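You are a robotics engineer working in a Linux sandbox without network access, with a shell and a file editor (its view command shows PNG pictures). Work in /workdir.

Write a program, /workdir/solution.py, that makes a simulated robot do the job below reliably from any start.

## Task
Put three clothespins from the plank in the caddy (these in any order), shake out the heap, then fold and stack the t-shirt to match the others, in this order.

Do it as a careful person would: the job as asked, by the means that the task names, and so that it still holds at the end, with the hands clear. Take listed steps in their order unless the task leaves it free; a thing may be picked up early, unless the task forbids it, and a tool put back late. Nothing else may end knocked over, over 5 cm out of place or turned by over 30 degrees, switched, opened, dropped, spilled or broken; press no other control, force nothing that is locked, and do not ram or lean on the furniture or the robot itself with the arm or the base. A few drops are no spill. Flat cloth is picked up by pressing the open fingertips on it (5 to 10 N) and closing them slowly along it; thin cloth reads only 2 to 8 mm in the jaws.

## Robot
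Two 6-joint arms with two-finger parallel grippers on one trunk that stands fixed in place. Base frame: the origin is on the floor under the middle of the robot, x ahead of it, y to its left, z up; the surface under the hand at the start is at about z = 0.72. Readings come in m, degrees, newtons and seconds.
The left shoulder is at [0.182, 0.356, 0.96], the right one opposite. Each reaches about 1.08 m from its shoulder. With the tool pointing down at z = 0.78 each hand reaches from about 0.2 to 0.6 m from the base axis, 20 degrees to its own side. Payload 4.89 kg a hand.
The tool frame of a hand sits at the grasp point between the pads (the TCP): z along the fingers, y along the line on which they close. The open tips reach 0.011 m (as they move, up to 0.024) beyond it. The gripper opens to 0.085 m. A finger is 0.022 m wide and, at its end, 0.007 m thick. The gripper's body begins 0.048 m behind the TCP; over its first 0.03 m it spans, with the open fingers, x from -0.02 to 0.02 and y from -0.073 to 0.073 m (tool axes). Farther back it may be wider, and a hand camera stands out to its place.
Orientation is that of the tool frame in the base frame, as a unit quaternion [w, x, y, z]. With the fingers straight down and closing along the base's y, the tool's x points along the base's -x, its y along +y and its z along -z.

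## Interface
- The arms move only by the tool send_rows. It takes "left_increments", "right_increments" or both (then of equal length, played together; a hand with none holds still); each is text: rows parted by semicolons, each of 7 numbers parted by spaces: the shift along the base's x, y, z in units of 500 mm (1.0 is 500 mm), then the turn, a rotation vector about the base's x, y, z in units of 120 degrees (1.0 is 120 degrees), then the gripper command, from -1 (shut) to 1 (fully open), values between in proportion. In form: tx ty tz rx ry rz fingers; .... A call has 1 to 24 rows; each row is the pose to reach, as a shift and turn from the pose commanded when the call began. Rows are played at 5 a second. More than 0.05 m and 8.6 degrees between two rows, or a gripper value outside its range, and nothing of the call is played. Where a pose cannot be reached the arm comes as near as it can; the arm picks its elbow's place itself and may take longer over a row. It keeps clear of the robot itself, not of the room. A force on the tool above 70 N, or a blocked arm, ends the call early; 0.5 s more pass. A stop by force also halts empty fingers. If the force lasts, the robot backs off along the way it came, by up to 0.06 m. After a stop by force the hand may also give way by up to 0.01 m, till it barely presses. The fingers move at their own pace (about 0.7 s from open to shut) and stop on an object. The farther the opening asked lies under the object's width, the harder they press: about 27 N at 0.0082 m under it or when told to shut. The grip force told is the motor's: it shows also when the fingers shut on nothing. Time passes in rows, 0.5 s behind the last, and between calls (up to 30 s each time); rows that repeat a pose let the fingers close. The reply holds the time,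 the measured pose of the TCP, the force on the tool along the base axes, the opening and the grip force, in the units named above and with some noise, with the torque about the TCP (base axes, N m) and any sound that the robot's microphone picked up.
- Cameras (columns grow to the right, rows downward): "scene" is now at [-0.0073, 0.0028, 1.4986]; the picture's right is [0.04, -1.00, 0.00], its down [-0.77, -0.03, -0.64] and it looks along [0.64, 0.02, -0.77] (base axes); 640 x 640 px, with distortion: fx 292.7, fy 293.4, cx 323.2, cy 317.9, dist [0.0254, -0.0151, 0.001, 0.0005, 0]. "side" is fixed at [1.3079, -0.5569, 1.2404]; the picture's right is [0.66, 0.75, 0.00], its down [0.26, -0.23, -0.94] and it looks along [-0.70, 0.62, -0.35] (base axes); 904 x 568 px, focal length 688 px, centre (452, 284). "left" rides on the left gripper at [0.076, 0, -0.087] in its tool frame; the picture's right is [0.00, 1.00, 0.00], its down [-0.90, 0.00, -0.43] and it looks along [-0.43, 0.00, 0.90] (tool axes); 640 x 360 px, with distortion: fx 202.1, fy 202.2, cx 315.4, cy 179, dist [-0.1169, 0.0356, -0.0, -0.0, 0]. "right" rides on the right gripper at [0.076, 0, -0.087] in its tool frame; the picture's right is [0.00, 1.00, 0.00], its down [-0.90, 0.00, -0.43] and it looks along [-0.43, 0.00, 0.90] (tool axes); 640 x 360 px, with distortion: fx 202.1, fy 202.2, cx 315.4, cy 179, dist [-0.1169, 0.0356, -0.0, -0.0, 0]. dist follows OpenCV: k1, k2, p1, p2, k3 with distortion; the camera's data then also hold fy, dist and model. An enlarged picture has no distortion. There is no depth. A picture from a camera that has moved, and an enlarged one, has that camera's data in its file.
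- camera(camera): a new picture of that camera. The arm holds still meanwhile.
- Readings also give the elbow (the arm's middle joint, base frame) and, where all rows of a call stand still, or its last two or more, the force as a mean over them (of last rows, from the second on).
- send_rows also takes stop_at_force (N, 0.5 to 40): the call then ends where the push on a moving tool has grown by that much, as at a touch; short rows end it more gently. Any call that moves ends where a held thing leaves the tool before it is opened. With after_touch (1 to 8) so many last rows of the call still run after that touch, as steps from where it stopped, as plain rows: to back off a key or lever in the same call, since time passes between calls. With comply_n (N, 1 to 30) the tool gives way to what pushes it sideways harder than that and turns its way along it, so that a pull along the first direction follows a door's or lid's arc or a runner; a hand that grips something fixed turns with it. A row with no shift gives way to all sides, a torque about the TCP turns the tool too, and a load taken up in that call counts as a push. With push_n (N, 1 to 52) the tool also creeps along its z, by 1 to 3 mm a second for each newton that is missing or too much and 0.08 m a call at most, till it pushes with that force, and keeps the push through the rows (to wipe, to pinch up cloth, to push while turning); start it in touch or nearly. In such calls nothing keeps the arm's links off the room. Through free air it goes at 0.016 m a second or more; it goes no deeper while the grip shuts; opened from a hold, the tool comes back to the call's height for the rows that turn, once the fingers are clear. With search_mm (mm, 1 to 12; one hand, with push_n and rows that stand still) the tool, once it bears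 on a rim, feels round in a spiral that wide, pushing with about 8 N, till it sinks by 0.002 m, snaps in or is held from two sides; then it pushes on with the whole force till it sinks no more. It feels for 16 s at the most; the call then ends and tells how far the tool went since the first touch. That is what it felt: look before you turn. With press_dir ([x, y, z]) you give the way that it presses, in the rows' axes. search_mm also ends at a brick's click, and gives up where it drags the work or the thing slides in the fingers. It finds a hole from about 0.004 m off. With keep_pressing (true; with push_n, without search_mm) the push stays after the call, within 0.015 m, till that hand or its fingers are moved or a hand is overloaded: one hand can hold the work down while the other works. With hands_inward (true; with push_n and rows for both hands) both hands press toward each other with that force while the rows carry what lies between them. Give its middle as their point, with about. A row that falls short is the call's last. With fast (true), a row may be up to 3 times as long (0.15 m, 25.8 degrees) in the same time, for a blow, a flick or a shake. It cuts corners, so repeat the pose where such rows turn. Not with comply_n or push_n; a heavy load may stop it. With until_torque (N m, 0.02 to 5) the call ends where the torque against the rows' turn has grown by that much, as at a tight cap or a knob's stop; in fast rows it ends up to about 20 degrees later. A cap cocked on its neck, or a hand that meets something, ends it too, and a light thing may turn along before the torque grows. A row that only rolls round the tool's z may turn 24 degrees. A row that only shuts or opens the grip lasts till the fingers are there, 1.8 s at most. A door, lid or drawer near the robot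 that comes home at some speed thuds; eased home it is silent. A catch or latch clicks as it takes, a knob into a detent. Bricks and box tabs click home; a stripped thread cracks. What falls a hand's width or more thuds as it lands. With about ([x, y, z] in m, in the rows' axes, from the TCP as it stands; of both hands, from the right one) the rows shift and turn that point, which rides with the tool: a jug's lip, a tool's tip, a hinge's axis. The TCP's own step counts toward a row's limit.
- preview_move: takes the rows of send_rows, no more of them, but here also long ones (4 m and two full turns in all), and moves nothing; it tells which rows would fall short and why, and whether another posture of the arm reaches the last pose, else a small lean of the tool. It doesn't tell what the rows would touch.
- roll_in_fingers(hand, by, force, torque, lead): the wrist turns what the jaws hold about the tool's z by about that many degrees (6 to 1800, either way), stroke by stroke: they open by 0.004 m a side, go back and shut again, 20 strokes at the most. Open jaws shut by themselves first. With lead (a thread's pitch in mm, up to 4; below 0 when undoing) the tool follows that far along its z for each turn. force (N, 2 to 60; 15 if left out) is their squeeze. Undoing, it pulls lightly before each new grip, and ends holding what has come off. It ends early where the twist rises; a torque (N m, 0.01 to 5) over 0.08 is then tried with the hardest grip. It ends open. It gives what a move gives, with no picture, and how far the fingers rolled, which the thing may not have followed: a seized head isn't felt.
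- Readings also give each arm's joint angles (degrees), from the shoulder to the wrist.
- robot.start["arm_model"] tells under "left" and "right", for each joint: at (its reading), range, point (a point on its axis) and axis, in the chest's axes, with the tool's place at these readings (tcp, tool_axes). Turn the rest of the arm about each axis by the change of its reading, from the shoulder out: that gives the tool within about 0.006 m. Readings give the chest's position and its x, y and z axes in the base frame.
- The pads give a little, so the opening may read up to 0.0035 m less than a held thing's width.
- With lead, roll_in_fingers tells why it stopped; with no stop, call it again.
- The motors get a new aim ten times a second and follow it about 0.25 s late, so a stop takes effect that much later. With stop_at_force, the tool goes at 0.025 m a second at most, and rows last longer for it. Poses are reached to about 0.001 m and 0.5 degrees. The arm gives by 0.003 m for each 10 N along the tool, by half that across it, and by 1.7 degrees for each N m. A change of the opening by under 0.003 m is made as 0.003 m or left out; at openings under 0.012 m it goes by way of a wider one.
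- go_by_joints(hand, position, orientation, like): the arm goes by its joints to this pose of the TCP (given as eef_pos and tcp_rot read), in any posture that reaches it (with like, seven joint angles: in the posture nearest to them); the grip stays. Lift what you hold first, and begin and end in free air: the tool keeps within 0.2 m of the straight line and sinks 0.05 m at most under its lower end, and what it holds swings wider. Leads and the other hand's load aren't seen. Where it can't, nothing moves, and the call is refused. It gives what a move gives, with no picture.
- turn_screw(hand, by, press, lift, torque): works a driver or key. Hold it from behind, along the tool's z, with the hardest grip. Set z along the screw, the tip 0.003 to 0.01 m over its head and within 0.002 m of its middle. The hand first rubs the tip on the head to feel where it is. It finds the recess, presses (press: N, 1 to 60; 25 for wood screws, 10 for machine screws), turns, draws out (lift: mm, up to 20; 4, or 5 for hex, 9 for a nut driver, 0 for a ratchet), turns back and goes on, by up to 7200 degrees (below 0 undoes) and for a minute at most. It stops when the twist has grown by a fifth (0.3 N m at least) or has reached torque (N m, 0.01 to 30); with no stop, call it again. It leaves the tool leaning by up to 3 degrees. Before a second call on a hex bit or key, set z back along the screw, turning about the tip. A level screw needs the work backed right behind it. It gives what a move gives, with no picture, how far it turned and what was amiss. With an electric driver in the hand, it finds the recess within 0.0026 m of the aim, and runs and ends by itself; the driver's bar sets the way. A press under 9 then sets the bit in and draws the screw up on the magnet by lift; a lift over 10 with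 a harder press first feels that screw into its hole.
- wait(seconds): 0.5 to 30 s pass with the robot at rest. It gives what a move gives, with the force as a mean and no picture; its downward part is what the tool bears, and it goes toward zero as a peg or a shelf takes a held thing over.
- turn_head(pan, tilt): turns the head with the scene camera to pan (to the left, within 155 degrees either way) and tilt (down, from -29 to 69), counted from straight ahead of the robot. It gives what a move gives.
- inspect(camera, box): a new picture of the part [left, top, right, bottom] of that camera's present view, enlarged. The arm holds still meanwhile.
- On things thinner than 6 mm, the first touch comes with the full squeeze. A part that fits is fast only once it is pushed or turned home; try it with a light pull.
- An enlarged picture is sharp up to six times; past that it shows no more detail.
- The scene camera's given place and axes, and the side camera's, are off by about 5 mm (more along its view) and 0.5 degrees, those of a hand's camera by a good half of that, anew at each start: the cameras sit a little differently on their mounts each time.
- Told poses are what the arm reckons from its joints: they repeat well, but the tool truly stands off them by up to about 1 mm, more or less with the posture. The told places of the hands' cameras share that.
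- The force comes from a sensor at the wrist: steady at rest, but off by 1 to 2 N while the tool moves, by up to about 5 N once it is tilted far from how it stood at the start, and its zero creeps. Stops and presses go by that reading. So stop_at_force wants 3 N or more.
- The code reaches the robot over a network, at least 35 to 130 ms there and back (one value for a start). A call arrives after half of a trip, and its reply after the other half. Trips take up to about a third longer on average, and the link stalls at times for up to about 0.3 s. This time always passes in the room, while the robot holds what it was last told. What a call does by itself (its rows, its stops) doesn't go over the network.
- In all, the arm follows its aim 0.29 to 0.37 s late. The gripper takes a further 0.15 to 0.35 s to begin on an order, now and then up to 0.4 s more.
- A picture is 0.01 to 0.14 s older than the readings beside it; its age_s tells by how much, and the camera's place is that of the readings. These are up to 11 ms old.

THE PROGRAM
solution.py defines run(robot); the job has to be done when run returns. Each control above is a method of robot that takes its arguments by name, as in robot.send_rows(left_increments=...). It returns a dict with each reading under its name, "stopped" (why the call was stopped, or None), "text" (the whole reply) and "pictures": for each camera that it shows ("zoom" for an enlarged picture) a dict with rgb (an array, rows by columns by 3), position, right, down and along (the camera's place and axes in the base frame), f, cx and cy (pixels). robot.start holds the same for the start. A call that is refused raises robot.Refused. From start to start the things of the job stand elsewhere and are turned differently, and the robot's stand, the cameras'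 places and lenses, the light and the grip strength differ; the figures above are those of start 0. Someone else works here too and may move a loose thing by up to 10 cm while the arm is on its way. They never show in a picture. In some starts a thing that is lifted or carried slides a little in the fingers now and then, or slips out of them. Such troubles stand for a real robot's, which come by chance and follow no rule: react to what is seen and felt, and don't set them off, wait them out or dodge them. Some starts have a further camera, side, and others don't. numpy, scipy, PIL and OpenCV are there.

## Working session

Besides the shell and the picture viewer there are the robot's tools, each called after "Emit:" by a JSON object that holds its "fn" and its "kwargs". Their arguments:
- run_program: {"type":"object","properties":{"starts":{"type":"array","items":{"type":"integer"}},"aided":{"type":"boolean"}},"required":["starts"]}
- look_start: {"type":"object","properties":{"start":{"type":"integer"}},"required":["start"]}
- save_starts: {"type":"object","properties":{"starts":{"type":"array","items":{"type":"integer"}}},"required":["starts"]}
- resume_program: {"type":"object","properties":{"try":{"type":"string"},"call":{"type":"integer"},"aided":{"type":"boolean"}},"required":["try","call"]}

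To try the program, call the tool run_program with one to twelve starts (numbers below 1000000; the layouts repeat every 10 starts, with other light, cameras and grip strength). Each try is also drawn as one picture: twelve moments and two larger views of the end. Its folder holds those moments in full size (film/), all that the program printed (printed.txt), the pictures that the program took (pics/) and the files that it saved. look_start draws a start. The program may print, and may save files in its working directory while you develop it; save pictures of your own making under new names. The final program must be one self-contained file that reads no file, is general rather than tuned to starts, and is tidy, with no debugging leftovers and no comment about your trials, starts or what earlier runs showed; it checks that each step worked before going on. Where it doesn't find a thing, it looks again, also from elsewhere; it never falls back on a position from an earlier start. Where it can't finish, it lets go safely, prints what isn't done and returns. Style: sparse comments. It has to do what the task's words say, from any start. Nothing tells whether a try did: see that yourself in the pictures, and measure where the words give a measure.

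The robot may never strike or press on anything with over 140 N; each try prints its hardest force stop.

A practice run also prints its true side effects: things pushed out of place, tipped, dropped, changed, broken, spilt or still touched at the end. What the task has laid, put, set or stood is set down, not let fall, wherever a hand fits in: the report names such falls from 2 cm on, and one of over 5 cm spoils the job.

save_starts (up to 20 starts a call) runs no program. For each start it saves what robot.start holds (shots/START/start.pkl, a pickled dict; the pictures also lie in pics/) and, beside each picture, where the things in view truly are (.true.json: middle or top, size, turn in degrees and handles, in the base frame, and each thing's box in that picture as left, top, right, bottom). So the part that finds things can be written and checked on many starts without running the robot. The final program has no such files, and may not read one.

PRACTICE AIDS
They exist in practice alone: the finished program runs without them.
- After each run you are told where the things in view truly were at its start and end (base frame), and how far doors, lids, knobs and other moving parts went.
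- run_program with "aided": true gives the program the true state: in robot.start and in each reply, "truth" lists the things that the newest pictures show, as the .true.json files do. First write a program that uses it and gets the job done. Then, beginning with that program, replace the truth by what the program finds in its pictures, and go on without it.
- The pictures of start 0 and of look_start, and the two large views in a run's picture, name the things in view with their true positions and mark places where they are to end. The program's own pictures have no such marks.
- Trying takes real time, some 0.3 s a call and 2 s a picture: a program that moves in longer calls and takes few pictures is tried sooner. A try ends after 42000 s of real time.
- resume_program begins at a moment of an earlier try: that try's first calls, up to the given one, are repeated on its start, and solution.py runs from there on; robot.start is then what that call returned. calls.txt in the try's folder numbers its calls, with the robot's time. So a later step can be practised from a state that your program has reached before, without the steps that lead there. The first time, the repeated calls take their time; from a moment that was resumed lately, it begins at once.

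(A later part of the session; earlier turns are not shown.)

View /workdir/v/m.jpg

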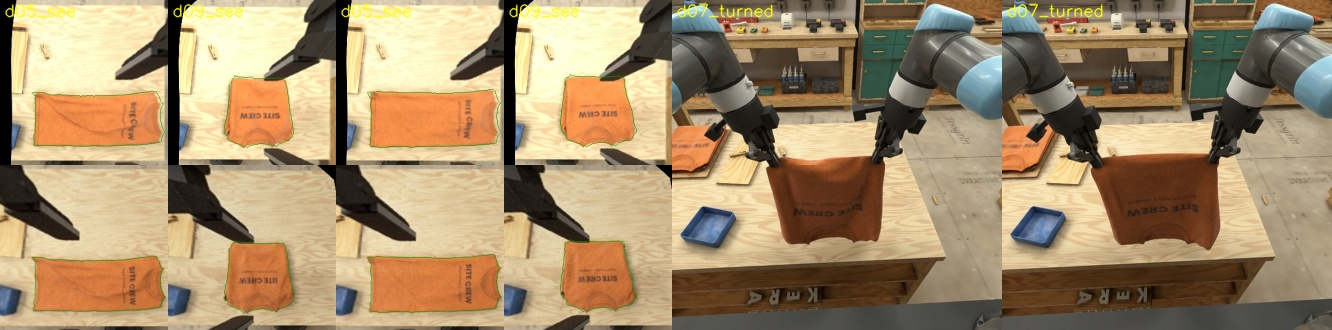

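```bash
cd /workdir && ls && wc -l src/*.py && cat src/a_rig.py
```

```text
__pycache__
ld.py
lib.py
mk.sh
mock.py
mock2.py
mont.py
old
oldbase.py
orth.py
pics
runs
shots
solution.py
src
start0
t4.py
v
  263 src/a_rig.py
  161 src/b_see.py
  108 src/c_scene.py
  233 src/d_pins.py
  121 src/e_pile.py
    6 src/layouts.py
   62 src/x_debug.py
   21 src/z_test1.py
  975 total
"""Clothespins into the caddy; then the t-shirt is shaken out, folded and put on its pile."""
import itertools

import cv2
import numpy as np
from scipy.spatial.transform import Rotation

HANDS = ('left', 'right')
SIDE = {'left': 1, 'right': -1}
OTHER = {'left': 'right', 'right': 'left'}
AXIS = {hand: np.array([0.06, 0.42 * SIDE[hand]]) for hand in HANDS}
SHOULDER_Z, TABLE_Z = 0.96, 0.72
TIP, OPEN = 0.024, 0.085
UP = np.array([0.0, 0.0, 1.0])
DOWN = Rotation.from_matrix(np.diag([-1.0, 1.0, -1.0]))
TRAVEL, CARRY, LAY, FINE = 0.125, 0.085, 0.05, 0.025


class Trouble(Exception):
    """A step did not work."""


def norm(v):
    return np.linalg.norm(v, axis=-1)


def dot(a, b):
    return (a * b).sum(-1)


def over(value):
    return np.maximum(value, 0)


def unit(v):
    return v / np.maximum(norm(v), 1e-9)[..., None]


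def heading(v):
    return np.degrees(np.arctan2(v[..., 1], v[..., 0]))


def toward(degrees):
    return np.stack([np.cos(np.radians(degrees)), np.sin(np.radians(degrees))], -1)


def sine(degrees):
    return np.sin(np.radians(degrees))


def left_of(v):
    return np.stack([-v[..., 1], v[..., 0]], -1)


def wrap(degrees, period=360):
    return (degrees + period / 2) % period - period / 2


def at_height(xy, z):
    return np.concatenate([xy, np.broadcast_to(z, xy.shape[:-1])[..., None]], -1)


def combinations(*values):
    return [a.ravel().astype(float) for a in np.meshgrid(*values, indexing='ij')]


def to(xy=(None, None), z=None, yaw=None, tilt=(None, None), gap=None):
    """Poses of the shut fingertips; tilt is the way they point, in degrees. What is left out stays."""
    xy, tilt = np.array(xy, float), np.array(tilt, float)
    parts = xy[..., 0], xy[..., 1], z, yaw, tilt[..., 0], tilt[..., 1], gap
    return np.stack(np.broadcast_arrays(*(np.array(part, float) for part in parts)), -1)


def finger_axis(tilt):
    angle = np.radians(norm(tilt))[..., None]
    return np.concatenate([unit(tilt) * np.sin(angle), -np.cos(angle)], -1)


def rotation(pose):
    lean = Rotation.from_rotvec([pose[5], -pose[4], 0], degrees=True)
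    return lean * Rotation.from_euler('z', pose[3], degrees=True) * DOWN


def tcp(pose):
    return pose[:3] - TIP * finger_axis(pose[4:6])


def reach(hand, xy):
    return norm(xy - AXIS[hand])


def natural_yaw(hand, yaw, xy):
    """The same yaw, counted the way that the wrist turns to it."""
    radial = heading(xy - AXIS[hand]) + 9 * SIDE[hand]
    return radial + wrap(yaw - radial)


def arm_plane(hand, xy):
    aside = np.degrees(np.arcsin(0.134 / np.maximum(reach(hand, xy), 0.135)))
    return toward(heading(xy - AXIS[hand]) + SIDE[hand] * aside)


def wrist_of(hand, tip, tilt):
    """The last two joints, the arm's plane, and the span from shoulder to wrist, which may be 0.13 to 0.817 m."""
    axis = finger_axis(tilt)
    flange = tip - (0.242 + TIP) * axis
    ahead = arm_plane(hand, flange[..., :2])
    wrist = flange - 0.1 * unit(np.cross(axis, at_height(left_of(ahead), 0)))
    out = dot(wrist[..., :2] - AXIS[hand], ahead)
    return flange, wrist, ahead, np.hypot(out, wrist[..., 2] - SHOULDER_Z) * np.sign(out + 0.05)


def strain(hand, tip, tilt):
    span = wrist_of(hand, tip, tilt)[3]
    return 1500 * over(span - 0.79) + 20000 * over(span - 0.811) + 6000 * over(0.17 - span)


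def within_reach(hand, poses, step=1.0):
    """Tilts each pose outward or inward as far as the arm needs to get there."""
    extra = np.arange(-45.0, 140, step)
    tilts = poses[:, None, 4:6] + extra[:, None] * arm_plane(hand, poses[:, None, :2])
    best = (np.abs(extra) + strain(hand, poses[:, None, :3], tilts)).argmin(1)
    poses = poses.copy()
    poses[:, 4:6] = tilts[np.arange(len(poses)), best]
    return poses


def skeleton(hand, poses):
    """Balls (x, y, z, radius) that cover the arm down to the fingers, and the last joint's angle."""
    tip, axis = poses[..., :3], finger_axis(poses[..., 4:6])
    flange, wrist, ahead, span = wrist_of(hand, tip, poses[..., 4:6])
    level = at_height(toward(poses[..., 3]), 0)
    front = level - (dot(level, axis) / (1 - axis[..., 2]))[..., None] * (axis - UP)
    side = np.cross(front, axis)
    shoulder = at_height(AXIS[hand], SHOULDER_Z) + 0 * tip
    span = np.clip(span, 0.1, 0.816)
    rise = np.arcsin(np.clip((wrist[..., 2] - SHOULDER_Z) / span, -1, 1)) + np.arccos((0.027 + span ** 2) / (0.85 * span))
    elbow = shoulder + 0.425 * at_height(ahead * np.cos(rise)[..., None], np.sin(rise))
    offset = -0.134 * SIDE[hand] * at_height(left_of(ahead), 0)
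    palm, camera = tip - 0.085 * axis, tip - 0.111 * axis - 0.076 * front
    links = [(shoulder - 0.2 * UP, shoulder, 0.08, 3), (shoulder + offset, elbow + offset, 0.065, 6), (elbow, wrist - offset, 0.055, 6),
             (wrist - offset / 2, wrist, 0.05, 2), (flange, tip - 0.125 * axis, 0.045, 4),
             (palm - 0.045 * side, palm + 0.045 * side, 0.022, 4), (camera, camera, 0.028, 1)]
    balls = [at_height(a + share * (b - a), radius) for a, b, radius, count in links for share in np.linspace(0, 1, count)]
    last = unit(flange - wrist)
    twist = np.degrees(np.arctan2(dot(np.cross(front, last), axis), dot(last, front)))
    wanted = poses[..., 3] - heading(ahead)
    return np.stack(balls, -2), wanted + wrap(twist - wanted)


def apart(a, b):
    """Least gap between two sets of balls."""
    return (norm(a[..., :, None, :3] - b[..., None, :, :3]) - a[..., :, None, 3] - b[..., None, :, 3]).min((-1, -2))


class Rig:
    """Both arms, moved along straight legs between poses."""

    def __init__(self, robot):
        self.robot, self.read = robot, robot.start
        self.sent = {hand: self.measured(hand) for hand in HANDS}
        self.pose = {hand: pose.copy() for hand, pose in self.sent.items()}
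        self.unsure = set()

    def measured(self, hand):
        w, x, y, z = self.read[hand + '_tcp_rot']
        turn = Rotation.from_quat([x, y, z, w])
        axis = turn.apply(UP)
        tip = np.array(self.read[hand + '_eef_pos']) + TIP * axis
        tilt = unit(axis[:2]) * np.degrees(np.arccos(np.clip(-axis[2], -1, 1)))
        yaw = (Rotation.from_rotvec([tilt[1], -tilt[0], 0], degrees=True).inv() * turn * DOWN).as_rotvec(degrees=True)[2]
        gap = 0 if self.read[hand + '_gripper_force'] > 1.5 else self.gap(hand)
        return to(tip[:2], tip[2], natural_yaw(hand, yaw, tip[:2]), tilt, gap)

    def gap(self, hand):
        return self.read[hand + '_finger_gap']

    def force(self, hand):
        return np.array(self.read[hand + '_force'], float)

    def holds(self, hand):
        return self.pose[hand][6] == 0 and self.gap(hand) > 0.0012

    def picture(self, camera, box=None):
        if box:
            return self.robot.inspect(camera=camera, box=box)['pictures']['zoom']
        return self.robot.camera(camera=camera)['pictures'][camera]

    def rows(self, legs, scale):
        """Each leg gives poses by hand, and may give its 'pace' (m a row) or its least number of 'rows'."""
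        now, last, rows = dict(self.pose), dict(self.sent), []
        for leg in legs:
            aim = {h: np.where(np.isnan(leg[h]), now[h], leg[h]) if h in leg else now[h] for h in HANDS}
            count = leg.get('rows', 1)
            for h in HANDS:
                change = aim[h] - now[h]
                count = max(count, norm(change[:3]) / leg.get('pace', TRAVEL), (abs(change[3]) + norm(change[4:6])) / 22)
            share = np.linspace(0, 1, int(np.ceil(count - 1e-6)) + 1)[1:, None]
            path = {h: within_reach(h, now[h] + share * (aim[h] - now[h])) if h in leg
                    else np.tile(last[h], (len(share), 1)) for h in HANDS}
            for i in range(len(share)):
                size = max(max((rotation(path[h][i]) * rotation(last[h]).inv()).magnitude() / 0.135,
                               norm(tcp(path[h][i]) - tcp(last[h])) / 0.046) for h in HANDS)
                parts = max(int(np.ceil(size / scale)), 1)
                for part in range(1, parts + 1):
                    between = {h: last[h] + part / parts * (path[h][i] - last[h]) for h in HANDS}
                    rows.append({h: np.append(between[h][:6], aim[h][6]) for h in HANDS})
                last = rows[-1]
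            now = aim
        return rows, now

    def move(self, *legs, touch=None, press=None):
        """Plays the legs, pressing with a force or until a touch (N); tells whether it touched."""
        hands = [h for h in HANDS if any(h in leg for leg in legs)]
        options = {'stop_at_force': touch} if touch else {'push_n': press} if press else {'fast': True}
        rows, self.pose = self.rows(legs, 3 if 'fast' in options else 1)
        planned = dict(self.sent)
        for first in range(0, len(rows), 24):
            batch = rows[first:first + 24]
            start = planned if press else self.sent
            text = {h + '_increments': '; '.join(self.row_text(start[h], row[h]) for row in batch) for h in hands}
            self.read = self.robot.send_rows(**text, **options)
            planned, stopped = batch[-1], self.read['stopped']
            for h in hands:
                self.keep_track(h, planned[h], bool(stopped or press))
            if stopped:
                if touch and 'left the tool' not in stopped:
                    return True
                raise Trouble(stopped)
        return False

    def keep_track(self, hand, aim, astray):
        """Rows count from the pose last commanded, which after a stop or a press has to be read off."""
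        found = self.measured(hand)
        found[3], found[6] = aim[3] + wrap(found[3] - aim[3]), aim[6]
        free = hand in self.unsure and norm(self.force(hand)) < 3
        self.sent[hand] = found if astray or free or norm(found[:3] - aim[:3]) > 0.02 else aim
        if astray:
            self.pose[hand] = found.copy()
            self.unsure.add(hand)
        elif free:
            self.unsure.discard(hand)

    @staticmethod
    def row_text(start, pose):
        turn = (rotation(pose) * rotation(start).inv()).as_rotvec(degrees=True)
        values = [*(tcp(pose) - tcp(start)) / 0.5, *turn / 120, np.clip(2 * pose[6] / OPEN - 1, -1, 1)]
        return ' '.join('%.5f' % value for value in values)

    def nearest_yaw(self, hand, yaw, xy, period=180):
        """Of the yaws that are alike, the one that is quickest to turn to and that the wrist allows at xy."""
        options = wrap(yaw, period) + np.arange(-360, 361, period)
        twist = np.abs(options - heading(arm_plane(hand, xy)))
        return options[(np.abs(options - self.pose[hand][3]) + 20 * over(twist - 115)).argmin()]

    def travel(self, hand, pose, clear=TABLE_Z + 0.12):
        """Legs that go up, across and down to a pose."""
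        now, high = self.pose[hand], pose.copy()
        high[2] = max(pose[2], clear)
        legs = [{hand: to(z=clear), 'pace': LAY}] if now[2] < clear - 0.01 else []
        return legs + [{hand: high}] + ([{hand: pose, 'pace': LAY}] if pose[2] < clear else [])
```

```bash
cd /workdir && cat src/b_see.py src/c_scene.py
```

```text
def project(picture, points):
    offset = points - np.array(picture['position'])
    depth = np.maximum(offset @ np.array(picture['along']), 1e-3)
    x, y = offset @ np.array(picture['right']) / depth, offset @ np.array(picture['down']) / depth
    if picture.get('dist') is not None:
        k1, k2, p1, p2, k3 = picture['dist']
        r2 = np.minimum(x * x + y * y, 6)
        scale = 1 + r2 * (k1 + r2 * (k2 + r2 * k3))
        x, y = x * scale + 2 * p1 * x * y + p2 * (r2 + 2 * x * x), y * scale + p1 * (r2 + 2 * y * y) + 2 * p2 * x * y
    return np.stack([picture['f'] * x + picture['cx'], picture.get('fy', picture['f']) * y + picture['cy']], -1)


def ratio(colours, a, b):
    return np.log((colours[..., a] + 4) / (colours[..., b] + 4))


def disc(size):
    return cv2.getStructuringElement(cv2.MORPH_ELLIPSE, (size | 1, size | 1))


def morph(mask, operation, size):
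    return cv2.morphologyEx(mask.astype(np.uint8), operation, disc(int(size))) > 0


def blobs(mask, least):
    """Connected parts of at least so many cells, the largest first."""
    count, labels, stats, _ = cv2.connectedComponentsWithStats(mask.astype(np.uint8))
    order = sorted(range(1, count), key=lambda i: -stats[i, cv2.CC_STAT_AREA])
    return [labels == i for i in order if stats[i, cv2.CC_STAT_AREA] >= least]


class Box:
    """A rectangle on the table, or an array of them."""

    def __init__(self, centre, yaw, length=0.0, width=0.0):
        self.centre, self.yaw, self.length, self.width = np.array(centre, float), yaw, length, width
        self.along = toward(yaw)
        self.across = left_of(self.along)

    def local(self, points):
        offset = points - self.centre
        return np.stack([dot(offset, self.along), dot(offset, self.across)], -1)

    def at(self, ahead, aside=0.0):
        return self.centre + np.asarray(ahead)[..., None] * self.along + np.asarray(aside)[..., None] * self.across

    def distance(self, points):
        """Below zero inside."""
        beyond = np.abs(self.local(points)) - [self.length / 2, self.width / 2]
        return norm(over(beyond)) + np.minimum(beyond.max(-1), 0)

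    def rim(self, count=2):
        """Points round the outline, so many to a side."""
        steps = np.linspace(-1, 1, count)
        return np.array([self.at(a * self.length / 2, b * self.width / 2)
                         for a in steps for b in steps if max(abs(a), abs(b)) == 1])


class Grid:
    """Cells over a box, for looking at pictures from straight above."""

    def __init__(self, box, cell, margin=0.0):
        self.cell, self.yaw = cell, box.yaw
        ahead, aside = (np.arange(-size / 2 - margin, size / 2 + margin, cell) for size in (box.length, box.width))
        self.xy = box.at(ahead[:, None], aside[None, :])

    def warp(self, picture, z):
        """The picture's colours on the cells at this height; black outside it."""
        pixels = np.clip(project(picture, at_height(self.xy, z)), -9, 9999).astype(np.float32)
        return cv2.remap(picture['rgb'], pixels[..., 0], pixels[..., 1], cv2.INTER_LINEAR).astype(np.float32)

    def match(self, layers, yaws, bias=0.0):
        """Best place and yaw for (image, template) layers, and its score."""
        best = (-np.inf, None)
        for yaw in yaws:
            response = bias
            for image, template in layers:
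                size = len(template)
                turn = cv2.getRotationMatrix2D((size // 2, size // 2), float(yaw - self.yaw), 1)
                kernel = cv2.warpAffine(template, turn, (size, size))
                response = response + cv2.filter2D(image.astype(np.float32), -1, kernel, borderType=cv2.BORDER_CONSTANT)
            cell = np.unravel_index(response.argmax(), response.shape)
            if response[cell] > best[0]:
                best = (response[cell], Box(self.xy[cell], float(yaw)))
        return best[1], best[0]


def mirrored(half):
    return np.array(half + [(ahead, -aside) for ahead, aside in half[::-1]])


def rectangle(length, width):
    return mirrored([(-length / 2, width / 2), (length / 2, width / 2)])


def inward(polygon, points):
    """How far points lie inside a polygon; below zero outside."""
    sides, offsets = np.roll(polygon, -1, 0) - polygon, points[..., None, :] - polygon
    share = np.clip(dot(offsets, sides) / dot(sides, sides), 0, 1)
    winding = wrap(np.roll(heading(offsets), 1, -1) - heading(offsets)).sum(-1)
    return norm(offsets - share[..., None] * sides).min(-1) * np.where(np.abs(winding) > 180, 1, -1)


def square_cells(radius, cell):
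    steps = np.arange(-int(radius / cell), int(radius / cell) + 1) * cell
    return np.stack(np.meshgrid(steps, steps, indexing='ij'), -1)


def contrast(inside, outside):
    return (inside / inside.sum() - outside / outside.sum()).astype(np.float32)


def edge_template(polygon, cell, band):
    """Weighs a band inside the polygon's edge against one outside it."""
    depth = inward(polygon, square_cells(norm(polygon).max() + band + cell, cell))
    weight = np.clip(depth / cell, -1, 1) * over(1 - np.abs(depth) / band)
    return contrast(over(weight), over(-weight))


def find_shape(feature, polygon, area, yaws, band=0.03, cell=0.002):
    """Fits a polygon to where feature(grid) is high, with its middle in the area; gives its frame and score."""
    radius, step = norm(polygon).max() + band, yaws[1] - yaws[0]
    for size in (band / 4, cell):
        grid = Grid(area, size, radius)
        found, score = grid.match([(feature(grid), edge_template(polygon, size, band))], yaws, -9.0 * (area.distance(grid.xy) > size))
        area, yaws = Box(found.centre, 0.0, band, band), found.yaw + step * np.linspace(-0.75, 0.75, 13)
    found.length, found.width = np.ptp(polygon, axis=0)
    return found, score


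def redness(colours):
    """1 on the shirts' cloth, 0 on wood, a half where nothing is seen."""
    red, lit = ratio(colours, 0, 1), colours[..., 0] > 45
    wood = np.percentile(red[lit], 20) if lit.any() else 0
    return np.where(lit, np.clip((red - wood - 0.19) / 0.2, 0, 1), 0.5)


def blueness(colours):
    return np.clip((ratio(colours, 2, 0) - 0.1) / 0.25, 0, 1)


def yellowness(colours):
    """High on the plank's wood, low on the table's, a half on anything else."""
    yellow = ratio(colours, 1, 2)
    wood = (redness(colours) < 0.4) & (blueness(colours) == 0)
    table = np.median(yellow[wood]) if wood.any() else 0
    return np.where(wood, np.clip((yellow - table) / 0.15, 0, 1), 0.5)


def tableness(colours):
    """High where it looks as in the grid's middle, or is a shirt; not a number where nothing is seen."""
    seen = morph(colours.sum(-1) > 0, cv2.MORPH_ERODE, 3)
    smooth = cv2.medianBlur(colours, 3)
    looks = np.dstack([np.log(smooth[..., 0] + 10) / 0.6, ratio(smooth, 0, 2) / 0.25])
    rows, columns = seen.shape
    middle = np.s_[rows // 3:2 * rows // 3, columns // 3:2 * columns // 3]
    wood = np.median(looks[middle][seen[middle]], 0) if seen[middle].any() else 0
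    shirts = morph(morph(redness(colours) > 0.6, cv2.MORPH_OPEN, rows // 30), cv2.MORPH_DILATE, rows // 40)
    return np.where(seen, np.maximum(over(1 - norm(looks - wood)), 0.6 * shirts), np.nan)


TABLE = rectangle(0.83, 1.29)
PLANK, PLANK_Z = rectangle(0.32, 0.15), TABLE_Z + 0.014
PIN, PIN_HEIGHT = rectangle(0.08, 0.018), 0.016
CADDY, CADDY_Z = rectangle(0.135, 0.135), TABLE_Z + 0.045
PILE = mirrored([(-0.166, 0.04), (-0.178, 0.07), (-0.158, 0.095), (-0.146, 0.139), (0.176, 0.137)])
PILE_Z = TABLE_Z + 0.053
CLEAR_VIEW = [130, 0, 510, 212]


def seen_in(pictures, feature, z):
    return lambda grid: np.median([feature(grid.warp(picture, z)) for picture in pictures], 0)


def around(xy, size):
    return Box(xy, 0.0, 2 * size, 2 * size)


def find_table(pictures):
    def feature(grid):
        views = np.array([tableness(grid.warp(picture, TABLE_Z)) for picture in pictures])
        return np.nansum(views, 0) / np.maximum(np.isfinite(views).sum(0), 1)

    return find_shape(feature, TABLE, Box((0.68, 0), 0.0, 0.4, 1.2), np.arange(-8, 9, 2.0), 0.08, 0.005)


def find_pile(pictures, area, yaws=np.arange(-180, 180, 6.0), z=PILE_Z - 0.012):
    """The pile's frame points from the collar to the fold."""
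    return find_shape(seen_in(pictures, redness, z), PILE, area, yaws)


def find_plank(pictures, area):
    return find_shape(seen_in(pictures, yellowness, PLANK_Z), PLANK, area, np.arange(-90, 90, 6.0))


def find_caddy(pictures, area):
    return find_shape(seen_in(pictures, blueness, CADDY_Z), CADDY, area, np.arange(0, 90, 8.0), 0.02, 0.0015)


class Scene:
    """Where things are. The inner hand works at the pile's end of the table, the outer one at the heap's."""

    def __init__(self, rig):
        self.rig = rig
        for x, y, z in ((0.42, 0.3, 1.38), (0.5, 0.2, 1.3), (0.4, 0.45, 1.3)):
            rig.move({hand: to((x, y * SIDE[hand]), z, 0, (0, 0), OPEN) for hand in HANDS})
            pictures = [rig.picture(camera) for camera in (*HANDS, 'scene')]
            self.table, score = find_table(pictures)
            found = [find(pictures, self.table) for find in (find_pile, find_plank, find_caddy)]
            if min(score, *(score for _, score in found)) > 0.25:
                break
        else:
            raise Trouble('the table, pile, plank and caddy are not all in sight')
        self.pile, self.plank, self.caddy = (box for box, _ in found)
        self.inner = 'left' if self.pile.centre[1] > self.table.centre[1] else 'right'
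        self.outer, self.side = OTHER[self.inner], -SIDE[self.inner]
        self.near = self.table.centre[0] - self.table.length / 2
        self.end = self.table.centre[1] + self.side * self.table.width / 2
        self.bench = Box(self.table.at(0, -self.side * (self.table.width / 2 + 0.53)), self.table.yaw, 2.0, 1.0)
        self.board = self.pile
        rig.move({self.outer: self.rest(self.outer)})
        self.see_pile(np.arange(-180, 180, 6.0))
        self.board = Box(self.pile.at(-0.008), self.pile.yaw, 0.37, 0.3)

    def rest(self, hand):
        return to((0.45, 0.55 * SIDE[hand]), 1.25, 0, (0, 0), OPEN)

    def hover(self, hand, xy, height, yaw=None, gap=OPEN):
        """A pose from which the hand's camera has xy in the clear middle of its view."""
        yaw = heading(xy - AXIS[hand]) if yaw is None else yaw
        spot = xy + (0.05 - 0.1 * height) * toward(yaw)
        spot = AXIS[hand] + unit(spot - AXIS[hand]) * np.clip(reach(hand, spot), 0.3, 0.98)
        return to(spot, TABLE_Z + height, yaw, (0, 0), gap)

    def look(self, hand, xy, height, yaw=None, gap=OPEN, box=None):
        self.rig.move(*self.rig.travel(hand, self.hover(hand, xy, height, yaw, gap)))
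        return self.rig.picture(hand, box)

    def locate(self, name, find, height, least, **view):
        """Looks down on a thing; where it is not right below, looks from higher up and then again from close."""
        xy, up = getattr(self, name).centre, 0
        for attempt in range(5):
            picture = self.look(self.inner, xy, height + up, **view)
            box, score = find([picture], around(xy, 0.13 + up))
            if score > least and not up and norm(box.centre - xy) < 0.04:
                setattr(self, name, box)
                return box
            up = 0 if score > 0.6 * least and (up or score > least) else 0.12 + 0.04 * attempt
            xy = xy if up else box.centre
        raise Trouble('the %s is not in sight' % name)

    def see_pile(self, turns=np.arange(-36, 37, 6.0), z=PILE_Z - 0.012):
        yaw = self.pile.yaw
        return self.locate('pile', lambda pictures, area: find_pile(pictures, area, yaw + turns, z), 0.44, 0.5)

    def see_caddy(self, **view):
        return self.locate('caddy', find_caddy, 0.2, 0.5, **view)

    def clash(self, hand, poses, **heights):
        """Cost of poses for the arm's reach, its wrist's turn and its nearness to things."""
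        balls, twist = skeleton(hand, poses)
        balls, gaps = balls[..., 9:, :], []
        tops = {'table': TABLE_Z, 'plank': PLANK_Z, 'pile': PILE_Z, 'caddy': CADDY_Z, 'bench': 1.02} | heights
        for name, top in tops.items():
            gaps.append(np.hypot(over(getattr(self, name).distance(balls[..., :2])), over(balls[..., 2] - top)) - balls[..., 3])
        return (strain(hand, poses[..., :3], poses[..., 4:6]) + 10 * over(np.abs(twist) - 160) + 0.03 * np.abs(twist)
                + 4000 * over(0.012 - np.min(gaps, (0, -1))) + 3000 * over(0.28 - reach(hand, poses[..., :2])))
```

```bash
cd /workdir && cat src/d_pins.py src/e_pile.py
```

```text
def pin_templates(cell, side=(0.0, 0.0)):
    """A pin lying flat and one on its edge: dark in its gaps, round it and on the side that the camera sees."""
    cells = square_cells(0.063, cell)
    top = inward(PIN, cells) + 0.0005
    flank = np.max([inward(PIN, cells - share * np.array(side)) for share in (0.5, 1)], 0) > 0
    ahead, aside = cells[..., 0], np.abs(cells[..., 1])
    gaps = (aside < 0.2 * (-0.01 - ahead)) | (aside + 0.7 * np.abs(ahead - 0.023) < 0.003)
    shadow = np.where(top < 0, np.maximum(flank, 0.8 * over(1 + top / 0.009)), 0)
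    near, templates = top > -0.016, []
    for dark in (np.maximum(shadow, 0.8 * gaps * (top > 0)), shadow):
        centred = near * (dark - dark[near].mean())
        templates.append(np.float32(centred / over(centred).sum()))
    return templates


def darkness(colours, cell):
    grey = cv2.GaussianBlur(colours[..., :2].mean(-1), (0, 0), 0.5)
    usual = cv2.medianBlur(grey.astype(np.uint8), int(0.05 / cell) | 1) + 1.0
    return np.clip(1 - grey / usual, -0.05, 0.25)


def pin_shadows(scene, grid, pictures, z):
    """Darkness on the bare wood, as a mean of the pictures that see it."""
    total, count = 0, 0
    for picture in pictures:
        colours = grid.warp(picture, z)
        hidden = (redness(colours) > 0.6) | (blueness(colours) > 0.5) | (colours[..., 0] < 0.6 * np.percentile(colours[..., 0], 85))
        clear = ~morph(morph(hidden, cv2.MORPH_OPEN, 0.025 / grid.cell), cv2.MORPH_DILATE, 0.02 / grid.cell)
        total, count = total + darkness(colours, grid.cell) * clear, count + clear
    wood = (scene.table.distance(grid.xy) < -0.012) & (scene.board.distance(grid.xy) > 0.025) & (scene.caddy.distance(grid.xy) > 0.008)
    return total / np.maximum(count, 1) * wood * np.where(np.abs(scene.plank.distance(grid.xy) - 0.002) < 0.004, 0.5, 1)


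def find_pins(scene, pictures, area, most):
    """What looks most like pins in the area, the clearest first."""
    grid = Grid(area, 0.002, 0.06)
    dark, (flat, on_edge) = pin_shadows(scene, grid, pictures, TABLE_Z + 0.022), pin_templates(grid.cell)
    bias, pins = -9.0 * (area.distance(grid.xy) > 0), []
    for _ in range(most):
        pin, score = max(grid.match([(dark, flat)], np.arange(0, 360, 10), bias),
                         grid.match([(dark, on_edge)], np.arange(0, 180, 10), bias), key=lambda found: found[1])
        if score < 0.045:
            break
        pins.append(Box(pin.centre, pin.yaw, *np.ptp(PIN, axis=0)))
        dark[pins[-1].distance(grid.xy) < 0.01] = 0
    return pins


def on_plank(scene, pin):
    return scene.plank.distance(pin.at(np.linspace(-0.036, 0.036, 7))).min() < -0.002


def fit_pin(scene, picture, pin):
    """A pin's exact place in a close picture, and how sure that is."""
    raised = 1 if scene.plank.distance(pin.centre) < 0 else 0.65 * on_plank(scene, pin)
    top = TABLE_Z + PIN_HEIGHT + raised * (PLANK_Z - TABLE_Z)
    camera = np.array(picture['position'])
    side = pin.local(camera[:2]) * PIN_HEIGHT / (camera[2] - top)
    grid = Grid(around(pin.centre, 0.085), 0.001)
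    dark, bias = pin_shadows(scene, grid, [picture], top), -9.0 * (norm(grid.xy - pin.centre) > 0.02)
    found, score = max((grid.match([(dark, template)], pin.yaw + turn + np.arange(-12, 13, 3), bias)
                        for turn, sign in ((0, 1), (180, -1)) for template in pin_templates(grid.cell, sign * side)),
                       key=lambda fit: fit[1])
    return Box(found.centre, found.yaw, pin.length, pin.width), score


class Pins:
    """Gathers the pins into the caddy, and moves the caddy."""

    def __init__(self, rig, scene):
        self.rig, self.scene, self.hand = rig, scene, scene.inner
        self.loose, self.lane_yaw = [], None

    def search(self, wide):
        """Looks over the plank and round it; a wide search has other views and takes in more of the table."""
        scene, hand = self.scene, self.hand
        spots = [(-0.24, 0.0), (0.0, 0.0), (0.17, 0.0)] if wide < 2 else list(itertools.product((-0.3, -0.05, 0.17), (0.2, -0.1)))
        yaw, pictures = 0 if wide == 1 else 90 * SIDE[hand], []
        for x, y in spots:
            xy = np.array([np.clip(scene.plank.centre[0] + x, scene.near + 0.1, scene.near + 0.72), scene.plank.centre[1] + scene.side * y])
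            pictures.append(scene.look(hand, xy, 0.4, yaw, box=CLEAR_VIEW))
        plank, score = find_plank(pictures[1:2] if wide < 2 else pictures[2:4], around(scene.plank.centre, 0.12))
        if score > 0.35:
            scene.plank = plank
        area = Box((scene.table.centre[0], scene.plank.centre[1]), 0.0, scene.table.length, 0.9 if wide == 2 else 0.56)
        self.loose = find_pins(scene, pictures, area, 3 + wide)

    def grip_for(self, pin):
        """The hand's pose for a pin, and how far along the hand's x the pin's middle will then lie."""
        scene, hand = self.scene, self.hand
        flip, skew, pitch, roll, shift, offset = combinations(
            (0, 180), (0, 15, -15, 30, -30, 45, -45), (0, 12, 22, 30, 36, -12, -22, -32, -42, -50, -57), (0, 10, -10),
            (0, 0.012, -0.012, 0.022, -0.022), (0, 0.005, -0.005))
        yaw = natural_yaw(hand, pin.yaw + flip + skew, pin.centre)
        grip = Box(pin.at(shift), yaw)
        grip.centre = grip.at(0, offset)
        gap = (pin.width + 0.022 * np.abs(sine(skew))) / sine(90 - skew) + 0.022
        fingers = np.array([grip.at(ahead, side * (gap / 2 + out)) for ahead in (-0.011, 0.011) for side in (1, -1) for out in (0, 0.008)])
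        room = scene.plank.distance(fingers).min(0)
        cost = 0.6 * np.abs(skew) + 0.5 * np.abs(pitch) + 2 * np.abs(roll) + 500 * np.abs(shift) + 800 * np.abs(offset)
        if on_plank(scene, pin):
            level = np.where((room > 0.006) & (scene.plank.distance(pin.centre) > 0), TABLE_Z + 0.007, PLANK_Z)
        else:
            level, cost = TABLE_Z, cost + 5000 * over(0.007 - room)
        for other in [scene.board, scene.caddy] + [p for p in self.loose if norm(p.centre - pin.centre) > 0.018]:
            cost += 3000 * over(0.006 - other.distance(fingers).min(0))
        z = level + 0.001 + 0.011 * np.abs(sine(pitch)) + (gap / 2 + 0.007) * np.abs(sine(roll)) / 2
        poses = to(grip.centre, z, yaw, grip.along * pitch[:, None] + grip.across * roll[:, None], gap)
        best = (cost + scene.clash(hand, poses)).argmin()
        return poses[best], -shift[best] * np.sign(toward(yaw[best]) @ pin.along)

    def pick(self, pin):
        """Looks close and takes the pin; gives where its middle is in the hand, or None."""
        rig, scene, hand = self.rig, self.scene, self.hand
        for aside in (0, 0.004, -0.004):
            picture = scene.look(hand, pin.centre, 0.24, box=CLEAR_VIEW)
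            pin, score = fit_pin(scene, picture, pin)
            if score < 0.06:
                return None
            pose, middle = self.grip_for(pin)
            pose[:2] += aside * toward(pose[3] + 90)
            above = pose.copy()
            above[2] += 0.03
            rig.move(*rig.travel(hand, above))
            touched = rig.move({hand: pose, 'pace': 0.01}, touch=4)
            if not touched or rig.pose[hand][2] < pose[2] + 0.005:
                rig.move({hand: to(z=max(pose[2], rig.pose[hand][2] + 0.003 * touched), gap=pose[6])},
                         {hand: to(gap=0.022)}, {hand: to(gap=0), 'rows': 3})
                if 0.009 < rig.gap(hand) < 0.026:
                    return middle
            rig.move({hand: to(gap=pose[6])}, {hand: to(z=above[2]), 'pace': FINE})
        return None

    def place(self, middle, lane):
        """Sets the held pin down on the caddy's floor."""
        rig, scene, hand = self.rig, self.scene, self.hand
        pitch = rig.pose[hand][4:6] @ toward(rig.pose[hand][3])
        for attempt in range(3):
            if self.lane_yaw is None:
                self.lane_yaw = scene.caddy.yaw
                self.lane_yaw += 90 * (abs(wrap(self.lane_yaw - heading(scene.caddy.centre - AXIS[hand]), 180)) > 45)
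            caddy = scene.see_caddy(yaw=rig.nearest_yaw(hand, self.lane_yaw, scene.caddy.centre), gap=0)
            if not rig.holds(hand):
                raise Trouble('the pin has slipped')
            self.lane_yaw += wrap(caddy.yaw - self.lane_yaw, 90)
            yaw, lean = rig.nearest_yaw(hand, self.lane_yaw, caddy.centre), np.clip(pitch, -28, 28)
            xy = Box(caddy.centre, self.lane_yaw).at(0, lane * (1 - attempt / 2)) - middle * toward(yaw)
            floor = TABLE_Z + 0.005 + 0.011 * abs(sine(lean))
            rig.move(*rig.travel(hand, to(xy, CADDY_Z + 0.03, yaw, lean * toward(yaw))))
            rig.move({hand: to(z=floor), 'pace': 0.01}, touch=4)
            if rig.pose[hand][2] < floor + 0.028:
                break
        rig.move({hand: to(gap=0.029), 'rows': 3}, {hand: to(z=CADDY_Z + 0.04), 'pace': 0.015})

    def count(self):
        """How many pins the caddy holds, by the wood that shows in it."""
        caddy = self.scene.see_caddy()
        grid = Grid(Box(caddy.centre, caddy.yaw, 0.15, 0.15), 0.001)
        colours = grid.warp(self.rig.picture(self.hand, CLEAR_VIEW), TABLE_Z + 0.02)
        wood = blobs(ratio(colours, 0, 2) > 0.05, 150)
        return int(round(sum(part.sum() for part in wood if caddy.distance(grid.xy[part]).max() < 0.002) / 1400))

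    def gather(self):
        rig, hand, inside, searches = self.rig, self.hand, 0, 0
        while inside < 3:
            if not self.loose:
                if searches == 6:
                    raise Trouble('only %d pins are in the caddy' % inside)
                self.search(searches % 3)
                searches += 1
                continue
            try:
                middle = self.pick(self.loose.pop(0))
                if middle is None:
                    continue
                self.place(middle, (0.027, -0.027, 0)[inside])
            except Trouble:
                rig.move({hand: to(gap=0.04)})
                self.loose = []
            inside = self.count()

    def way_for_caddy(self, start, end):
        """A point to pass on the way that keeps the caddy clear of the pile, the pins and the table's edge."""
        scene = self.scene
        via = Grid(scene.table, 0.03).xy.reshape(-1, 2)
        share = np.linspace(0.15, 1, 8)[:, None, None]
        path = np.concatenate([start + share * (via - start), end + share * (via - end)])
        cost = norm(via - start) + norm(via - end) + 20 * over(scene.table.distance(path) + 0.08).sum(0)
        cost += 20 * over(0.29 - reach(self.hand, path)).sum(0) + 20 * over(0.11 - scene.pile.distance(path)).sum(0)
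        for pin in self.loose:
            cost += (10 if on_plank(scene, pin) else 1) * over(0.1 - pin.distance(path)).sum(0)
        return via[cost.argmin()]

    def move_caddy(self, end, pace):
        """Carries the caddy by a wall, just off the table and without turning it."""
        rig, scene, hand = self.rig, self.scene, self.hand
        for _ in range(5):
            caddy = scene.see_caddy()
            if norm(caddy.centre - end) < 0.02:
                return
            wall, flip = combinations(caddy.yaw + np.arange(0, 360, 90), (90, -90))
            offset = 0.0655 * toward(wall)
            yaw = natural_yaw(hand, wall + flip, caddy.centre + offset)
            poses, ends = (to(xy + offset, CADDY_Z - 0.018, yaw, (0, 0), 0.04) for xy in (caddy.centre, end))
            cost = scene.clash(hand, poses, caddy=0) + scene.clash(hand, ends, caddy=0)
            for thing in self.loose + [scene.plank, scene.pile]:
                cost += 500 * over(0.05 - thing.distance(poses[:, :2]))
            pose, offset = poses[cost.argmin()], offset[cost.argmin()]
            try:
                rig.move(*rig.travel(hand, to(pose[:2], CADDY_Z + 0.025, pose[3], (0, 0), 0.04)))
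                if not rig.move({hand: pose, 'pace': 0.01}, touch=4):
                    rig.move({hand: to(gap=0.014), 'rows': 2}, {hand: to(gap=0), 'rows': 4})
                if rig.holds(hand):
                    rig.move({hand: to(z=pose[2] + 0.024), 'pace': 0.01},
                             {hand: to(self.way_for_caddy(caddy.centre, end) + offset), 'pace': pace}, {hand: to(end + offset), 'pace': pace})
                    rig.move({hand: to(z=pose[2] - 0.012), 'pace': 0.005}, touch=3)
            except Trouble:
                pass
            rig.move({hand: to(gap=0.03), 'rows': 3}, {hand: to(z=CADDY_Z + 0.04), 'pace': 0.015})
        raise Trouble('the caddy does not get to its place')

    def parking_place(self, work):
        """A place for the caddy at the pile's end of the table, out of the way of the pile's place of work."""
        scene = self.scene
        xy = np.vstack([Grid(scene.table, 0.02).xy.reshape(-1, 2), scene.caddy.centre])
        span = reach(self.hand, xy)
        cost = scene.side * xy[:, 1] + 0.1 * norm(xy - scene.caddy.centre) - 0.1 * (norm(xy - scene.caddy.centre) == 0)
        cost += 10 * (over(scene.table.distance(xy) + 0.105) + over(0.19 - scene.bench.distance(xy)) + over(0.33 - span) + over(span - 0.88))
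        for thing, room in [(scene.board, 0.12), (scene.plank, 0.11), (work, 0.135)] + [(pin, 0.13) for pin in self.loose]:
            cost += 10 * over(room - thing.distance(xy))
        return xy[cost.argmin()]


GRIP = 0.1


def laying_poses(scene, pile, hand, ahead, height):
    """Poses of a hand that lays a shirt on the pile by its fold, each hand on its own side and leaning outward."""
    side = np.sign(pile.local(AXIS[scene.outer])[..., 1]) * (1 if hand == scene.outer else -1)
    inward_yaw = pile.yaw - 90 * side
    xy = pile.at(ahead, side * GRIP)
    return to(xy, PILE_Z + height, natural_yaw(hand, inward_yaw, xy), toward(inward_yaw) * (36 if hand == scene.outer else 12), 0)


def stray(centre, yaw, aim):
    """About how far the pile's corners are from where they should be."""
    return np.hypot(norm(centre - aim.centre), 0.25 * np.radians(wrap(yaw - aim.yaw)))


def slide(centre, yaw, contact, way, step, share):
    """The pile's pose after a point of it is moved by a step; share is how freely it turns."""
    arm = Box(0, yaw).at(contact[..., 0], contact[..., 1])
    yaw = yaw + np.degrees(share * step * dot(left_of(arm), way) / (0.03 + dot(arm, arm)))
    return centre + arm + step * way - Box(0, yaw).at(contact[..., 0], contact[..., 1]), yaw


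class Pile:
    """Draws the pile to where both hands reach it, and pushes it home again."""

    def __init__(self, rig, scene):
        self.rig, self.scene, self.hand = rig, scene, scene.inner
        self.home = scene.pile

    def work_cost(self, pile):
        scene = self.scene
        end, lead = (laying_poses(scene, pile, scene.outer, *at) for at in ((0.17, 0.025), (-0.18, 0.37)))
        cost = strain(scene.outer, end[..., :3], end[..., 4:6]) + strain(scene.outer, lead[..., :3], 1.25 * lead[..., 4:6])
        for ahead in (-0.18, 0.17):
            cost += 2000 * over(0.42 - reach(scene.inner, laying_poses(scene, pile, scene.outer, ahead, 0)[..., :2]))
        return cost

    def work_place(self):
        """The nearest such place at which the pile still lies partly on its board or on the plank."""
        scene, home = self.scene, self.home
        x, y, turn = combinations(np.arange(-0.4, 0.4, 0.02), np.arange(0, 0.5, 0.02), np.arange(-60, 61, 5))
        piles = Box(home.centre + np.stack([x, scene.side * y], -1), home.yaw + turn, home.length, home.width)
        rest = np.min([piles.distance(point) for thing in (scene.board, scene.plank) for point in thing.rim(5)], 0)
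        cost = self.work_cost(piles) + 100 * np.hypot(x, y) + 100 * y + 0.3 * np.abs(turn) + 1000 * over(rest + 0.06)
        cost += 1000 * over(scene.table.distance(piles.rim()).max(0) + 0.005)
        best = cost.argmin()
        return Box(piles.centre[best], piles.yaw[best], home.length, home.width)

    def best_stroke(self, aim, contacts, ways, share):
        """Of strokes given in the pile's frame, the one to begin with so that two of them come nearest the aim."""
        pile, scene = self.scene.pile, self.scene
        step = (stray(pile.centre, pile.yaw, aim) + 0.04) / 12

        def play(centre, yaw):
            centre, yaw = centre[..., None, :] + 0 * contacts, yaw[..., None] + 0 * ways
            way, point = toward(yaw + ways), Box(centre, yaw).at(*contacts.T)
            cost, states = 0, []
            for count in range(1, 13):
                centre, yaw = slide(centre, yaw, contacts, way, step, share)
                for finger in (point - 0.04 * way, point + count * step * way):
                    span = reach(self.hand, finger)
                    cost = np.maximum(cost, 3 * (over(span - 0.99) + over(0.29 - span) + over(0.1 - scene.bench.distance(finger))
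                                                 + over(0.05 - scene.caddy.distance(finger))))
                cost = np.maximum(cost, over(scene.table.distance(centre) + 0.15))
                states.append((centre, yaw, cost))
            return (np.array(part) for part in zip(*states))

        centres, yaws, costs = play(pile.centre, np.array(pile.yaw))
        first = stray(centres, yaws, aim)
        later_centres, later_yaws, later_costs = play(centres, yaws)
        second = (stray(later_centres, later_yaws, aim) + later_costs).min((0, -1))
        total = costs + 0.25 * first + 0.75 * np.minimum(first, second + 0.004)
        count, best = np.unravel_index(total.argmin(), total.shape)
        if total.min() > stray(pile.centre, pile.yaw, aim) - 0.003:
            return None
        return pile.at(*contacts[best]), pile.yaw + ways[best], (count + 1) * step

    def draw_out(self, aim):
        """Slides the pile by pressing on its top."""
        rig, scene, hand = self.rig, self.scene, self.hand
        ahead, aside, ways = combinations((-0.11, 0, 0.12), (-0.09, 0, 0.09), np.arange(0, 360, 20))
        for _ in range(10):
            pile = scene.see_pile()
            if stray(pile.centre, pile.yaw, aim) < 0.05 and self.work_cost(pile) < self.work_cost(aim) + 6:
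                return
            stroke = self.best_stroke(aim, np.stack([ahead, aside], -1), ways, 0.5)
            if stroke is None:
                break
            xy, way, length = stroke
            rig.move(*rig.travel(hand, to(xy, PILE_Z + 0.02, heading(xy - AXIS[hand]), (0, 0), 0)))
            if rig.move({hand: to(z=PILE_Z - 0.03), 'pace': 0.008}, touch=4):
                rig.move({hand: to(), 'rows': 4}, {hand: to(xy + min(length, 0.25) * toward(way)), 'pace': 0.014}, press=9)
        if self.work_cost(scene.see_pile()) > self.work_cost(aim) + 60:
            raise Trouble('the pile does not come within reach of both hands')

    def push_home(self, z):
        """Slides the pile by pushing at its edges, which leaves the shirt on top alone."""
        rig, scene, hand = self.rig, self.scene, self.hand
        edges = [((a, s * 0.139), -90 * s) for a in (-0.12, -0.06, 0, 0.07, 0.14) for s in (1, -1)]
        edges += [((a, b), way) for a, way in ((-0.17, 0), (0.18, 180)) for b in (-0.11, -0.05, 0, 0.05, 0.11)]
        contacts = np.repeat([contact for contact, _ in edges], 3, 0)
        ways = np.array([way + turn for _, way in edges for turn in (-20, 0, 20)], float)
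        for _ in range(12):
            pile = scene.see_pile(z=z)
            stroke = stray(pile.centre, pile.yaw, self.home) > 0.011 and self.best_stroke(self.home, contacts, ways, 1.0)
            if not stroke:
                break
            xy, way, length = stroke
            start, end = xy - 0.04 * toward(way), xy + (min(length, 0.22) - 0.011) * toward(way)
            path = start + np.linspace(0, 1, 12)[:, None] * (end - start)
            raised = min(scene.plank.distance(path).min(), scene.board.distance(path).min()) < 0.03
            poses = to(start, (PLANK_Z if raised else TABLE_Z) + 0.006, natural_yaw(hand, way + np.array([0, 180]), start), 10 * toward(way), 0)
            pose = poses[scene.clash(hand, poses).argmin()]
            rig.move(*rig.travel(hand, to(start, PILE_Z + 0.02, pose[3], pose[4:6], 0), PILE_Z + 0.08))
            if not rig.move({hand: pose, 'pace': 0.01}, touch=4):
                rig.move({hand: to(end), 'pace': 0.012}, {hand: to()}, {hand: to(end - 0.025 * toward(way)), 'pace': 0.012})
        if stray(scene.pile.centre, scene.pile.yaw, self.home) > 0.035:
            raise Trouble('the pile is not back in its place')
```

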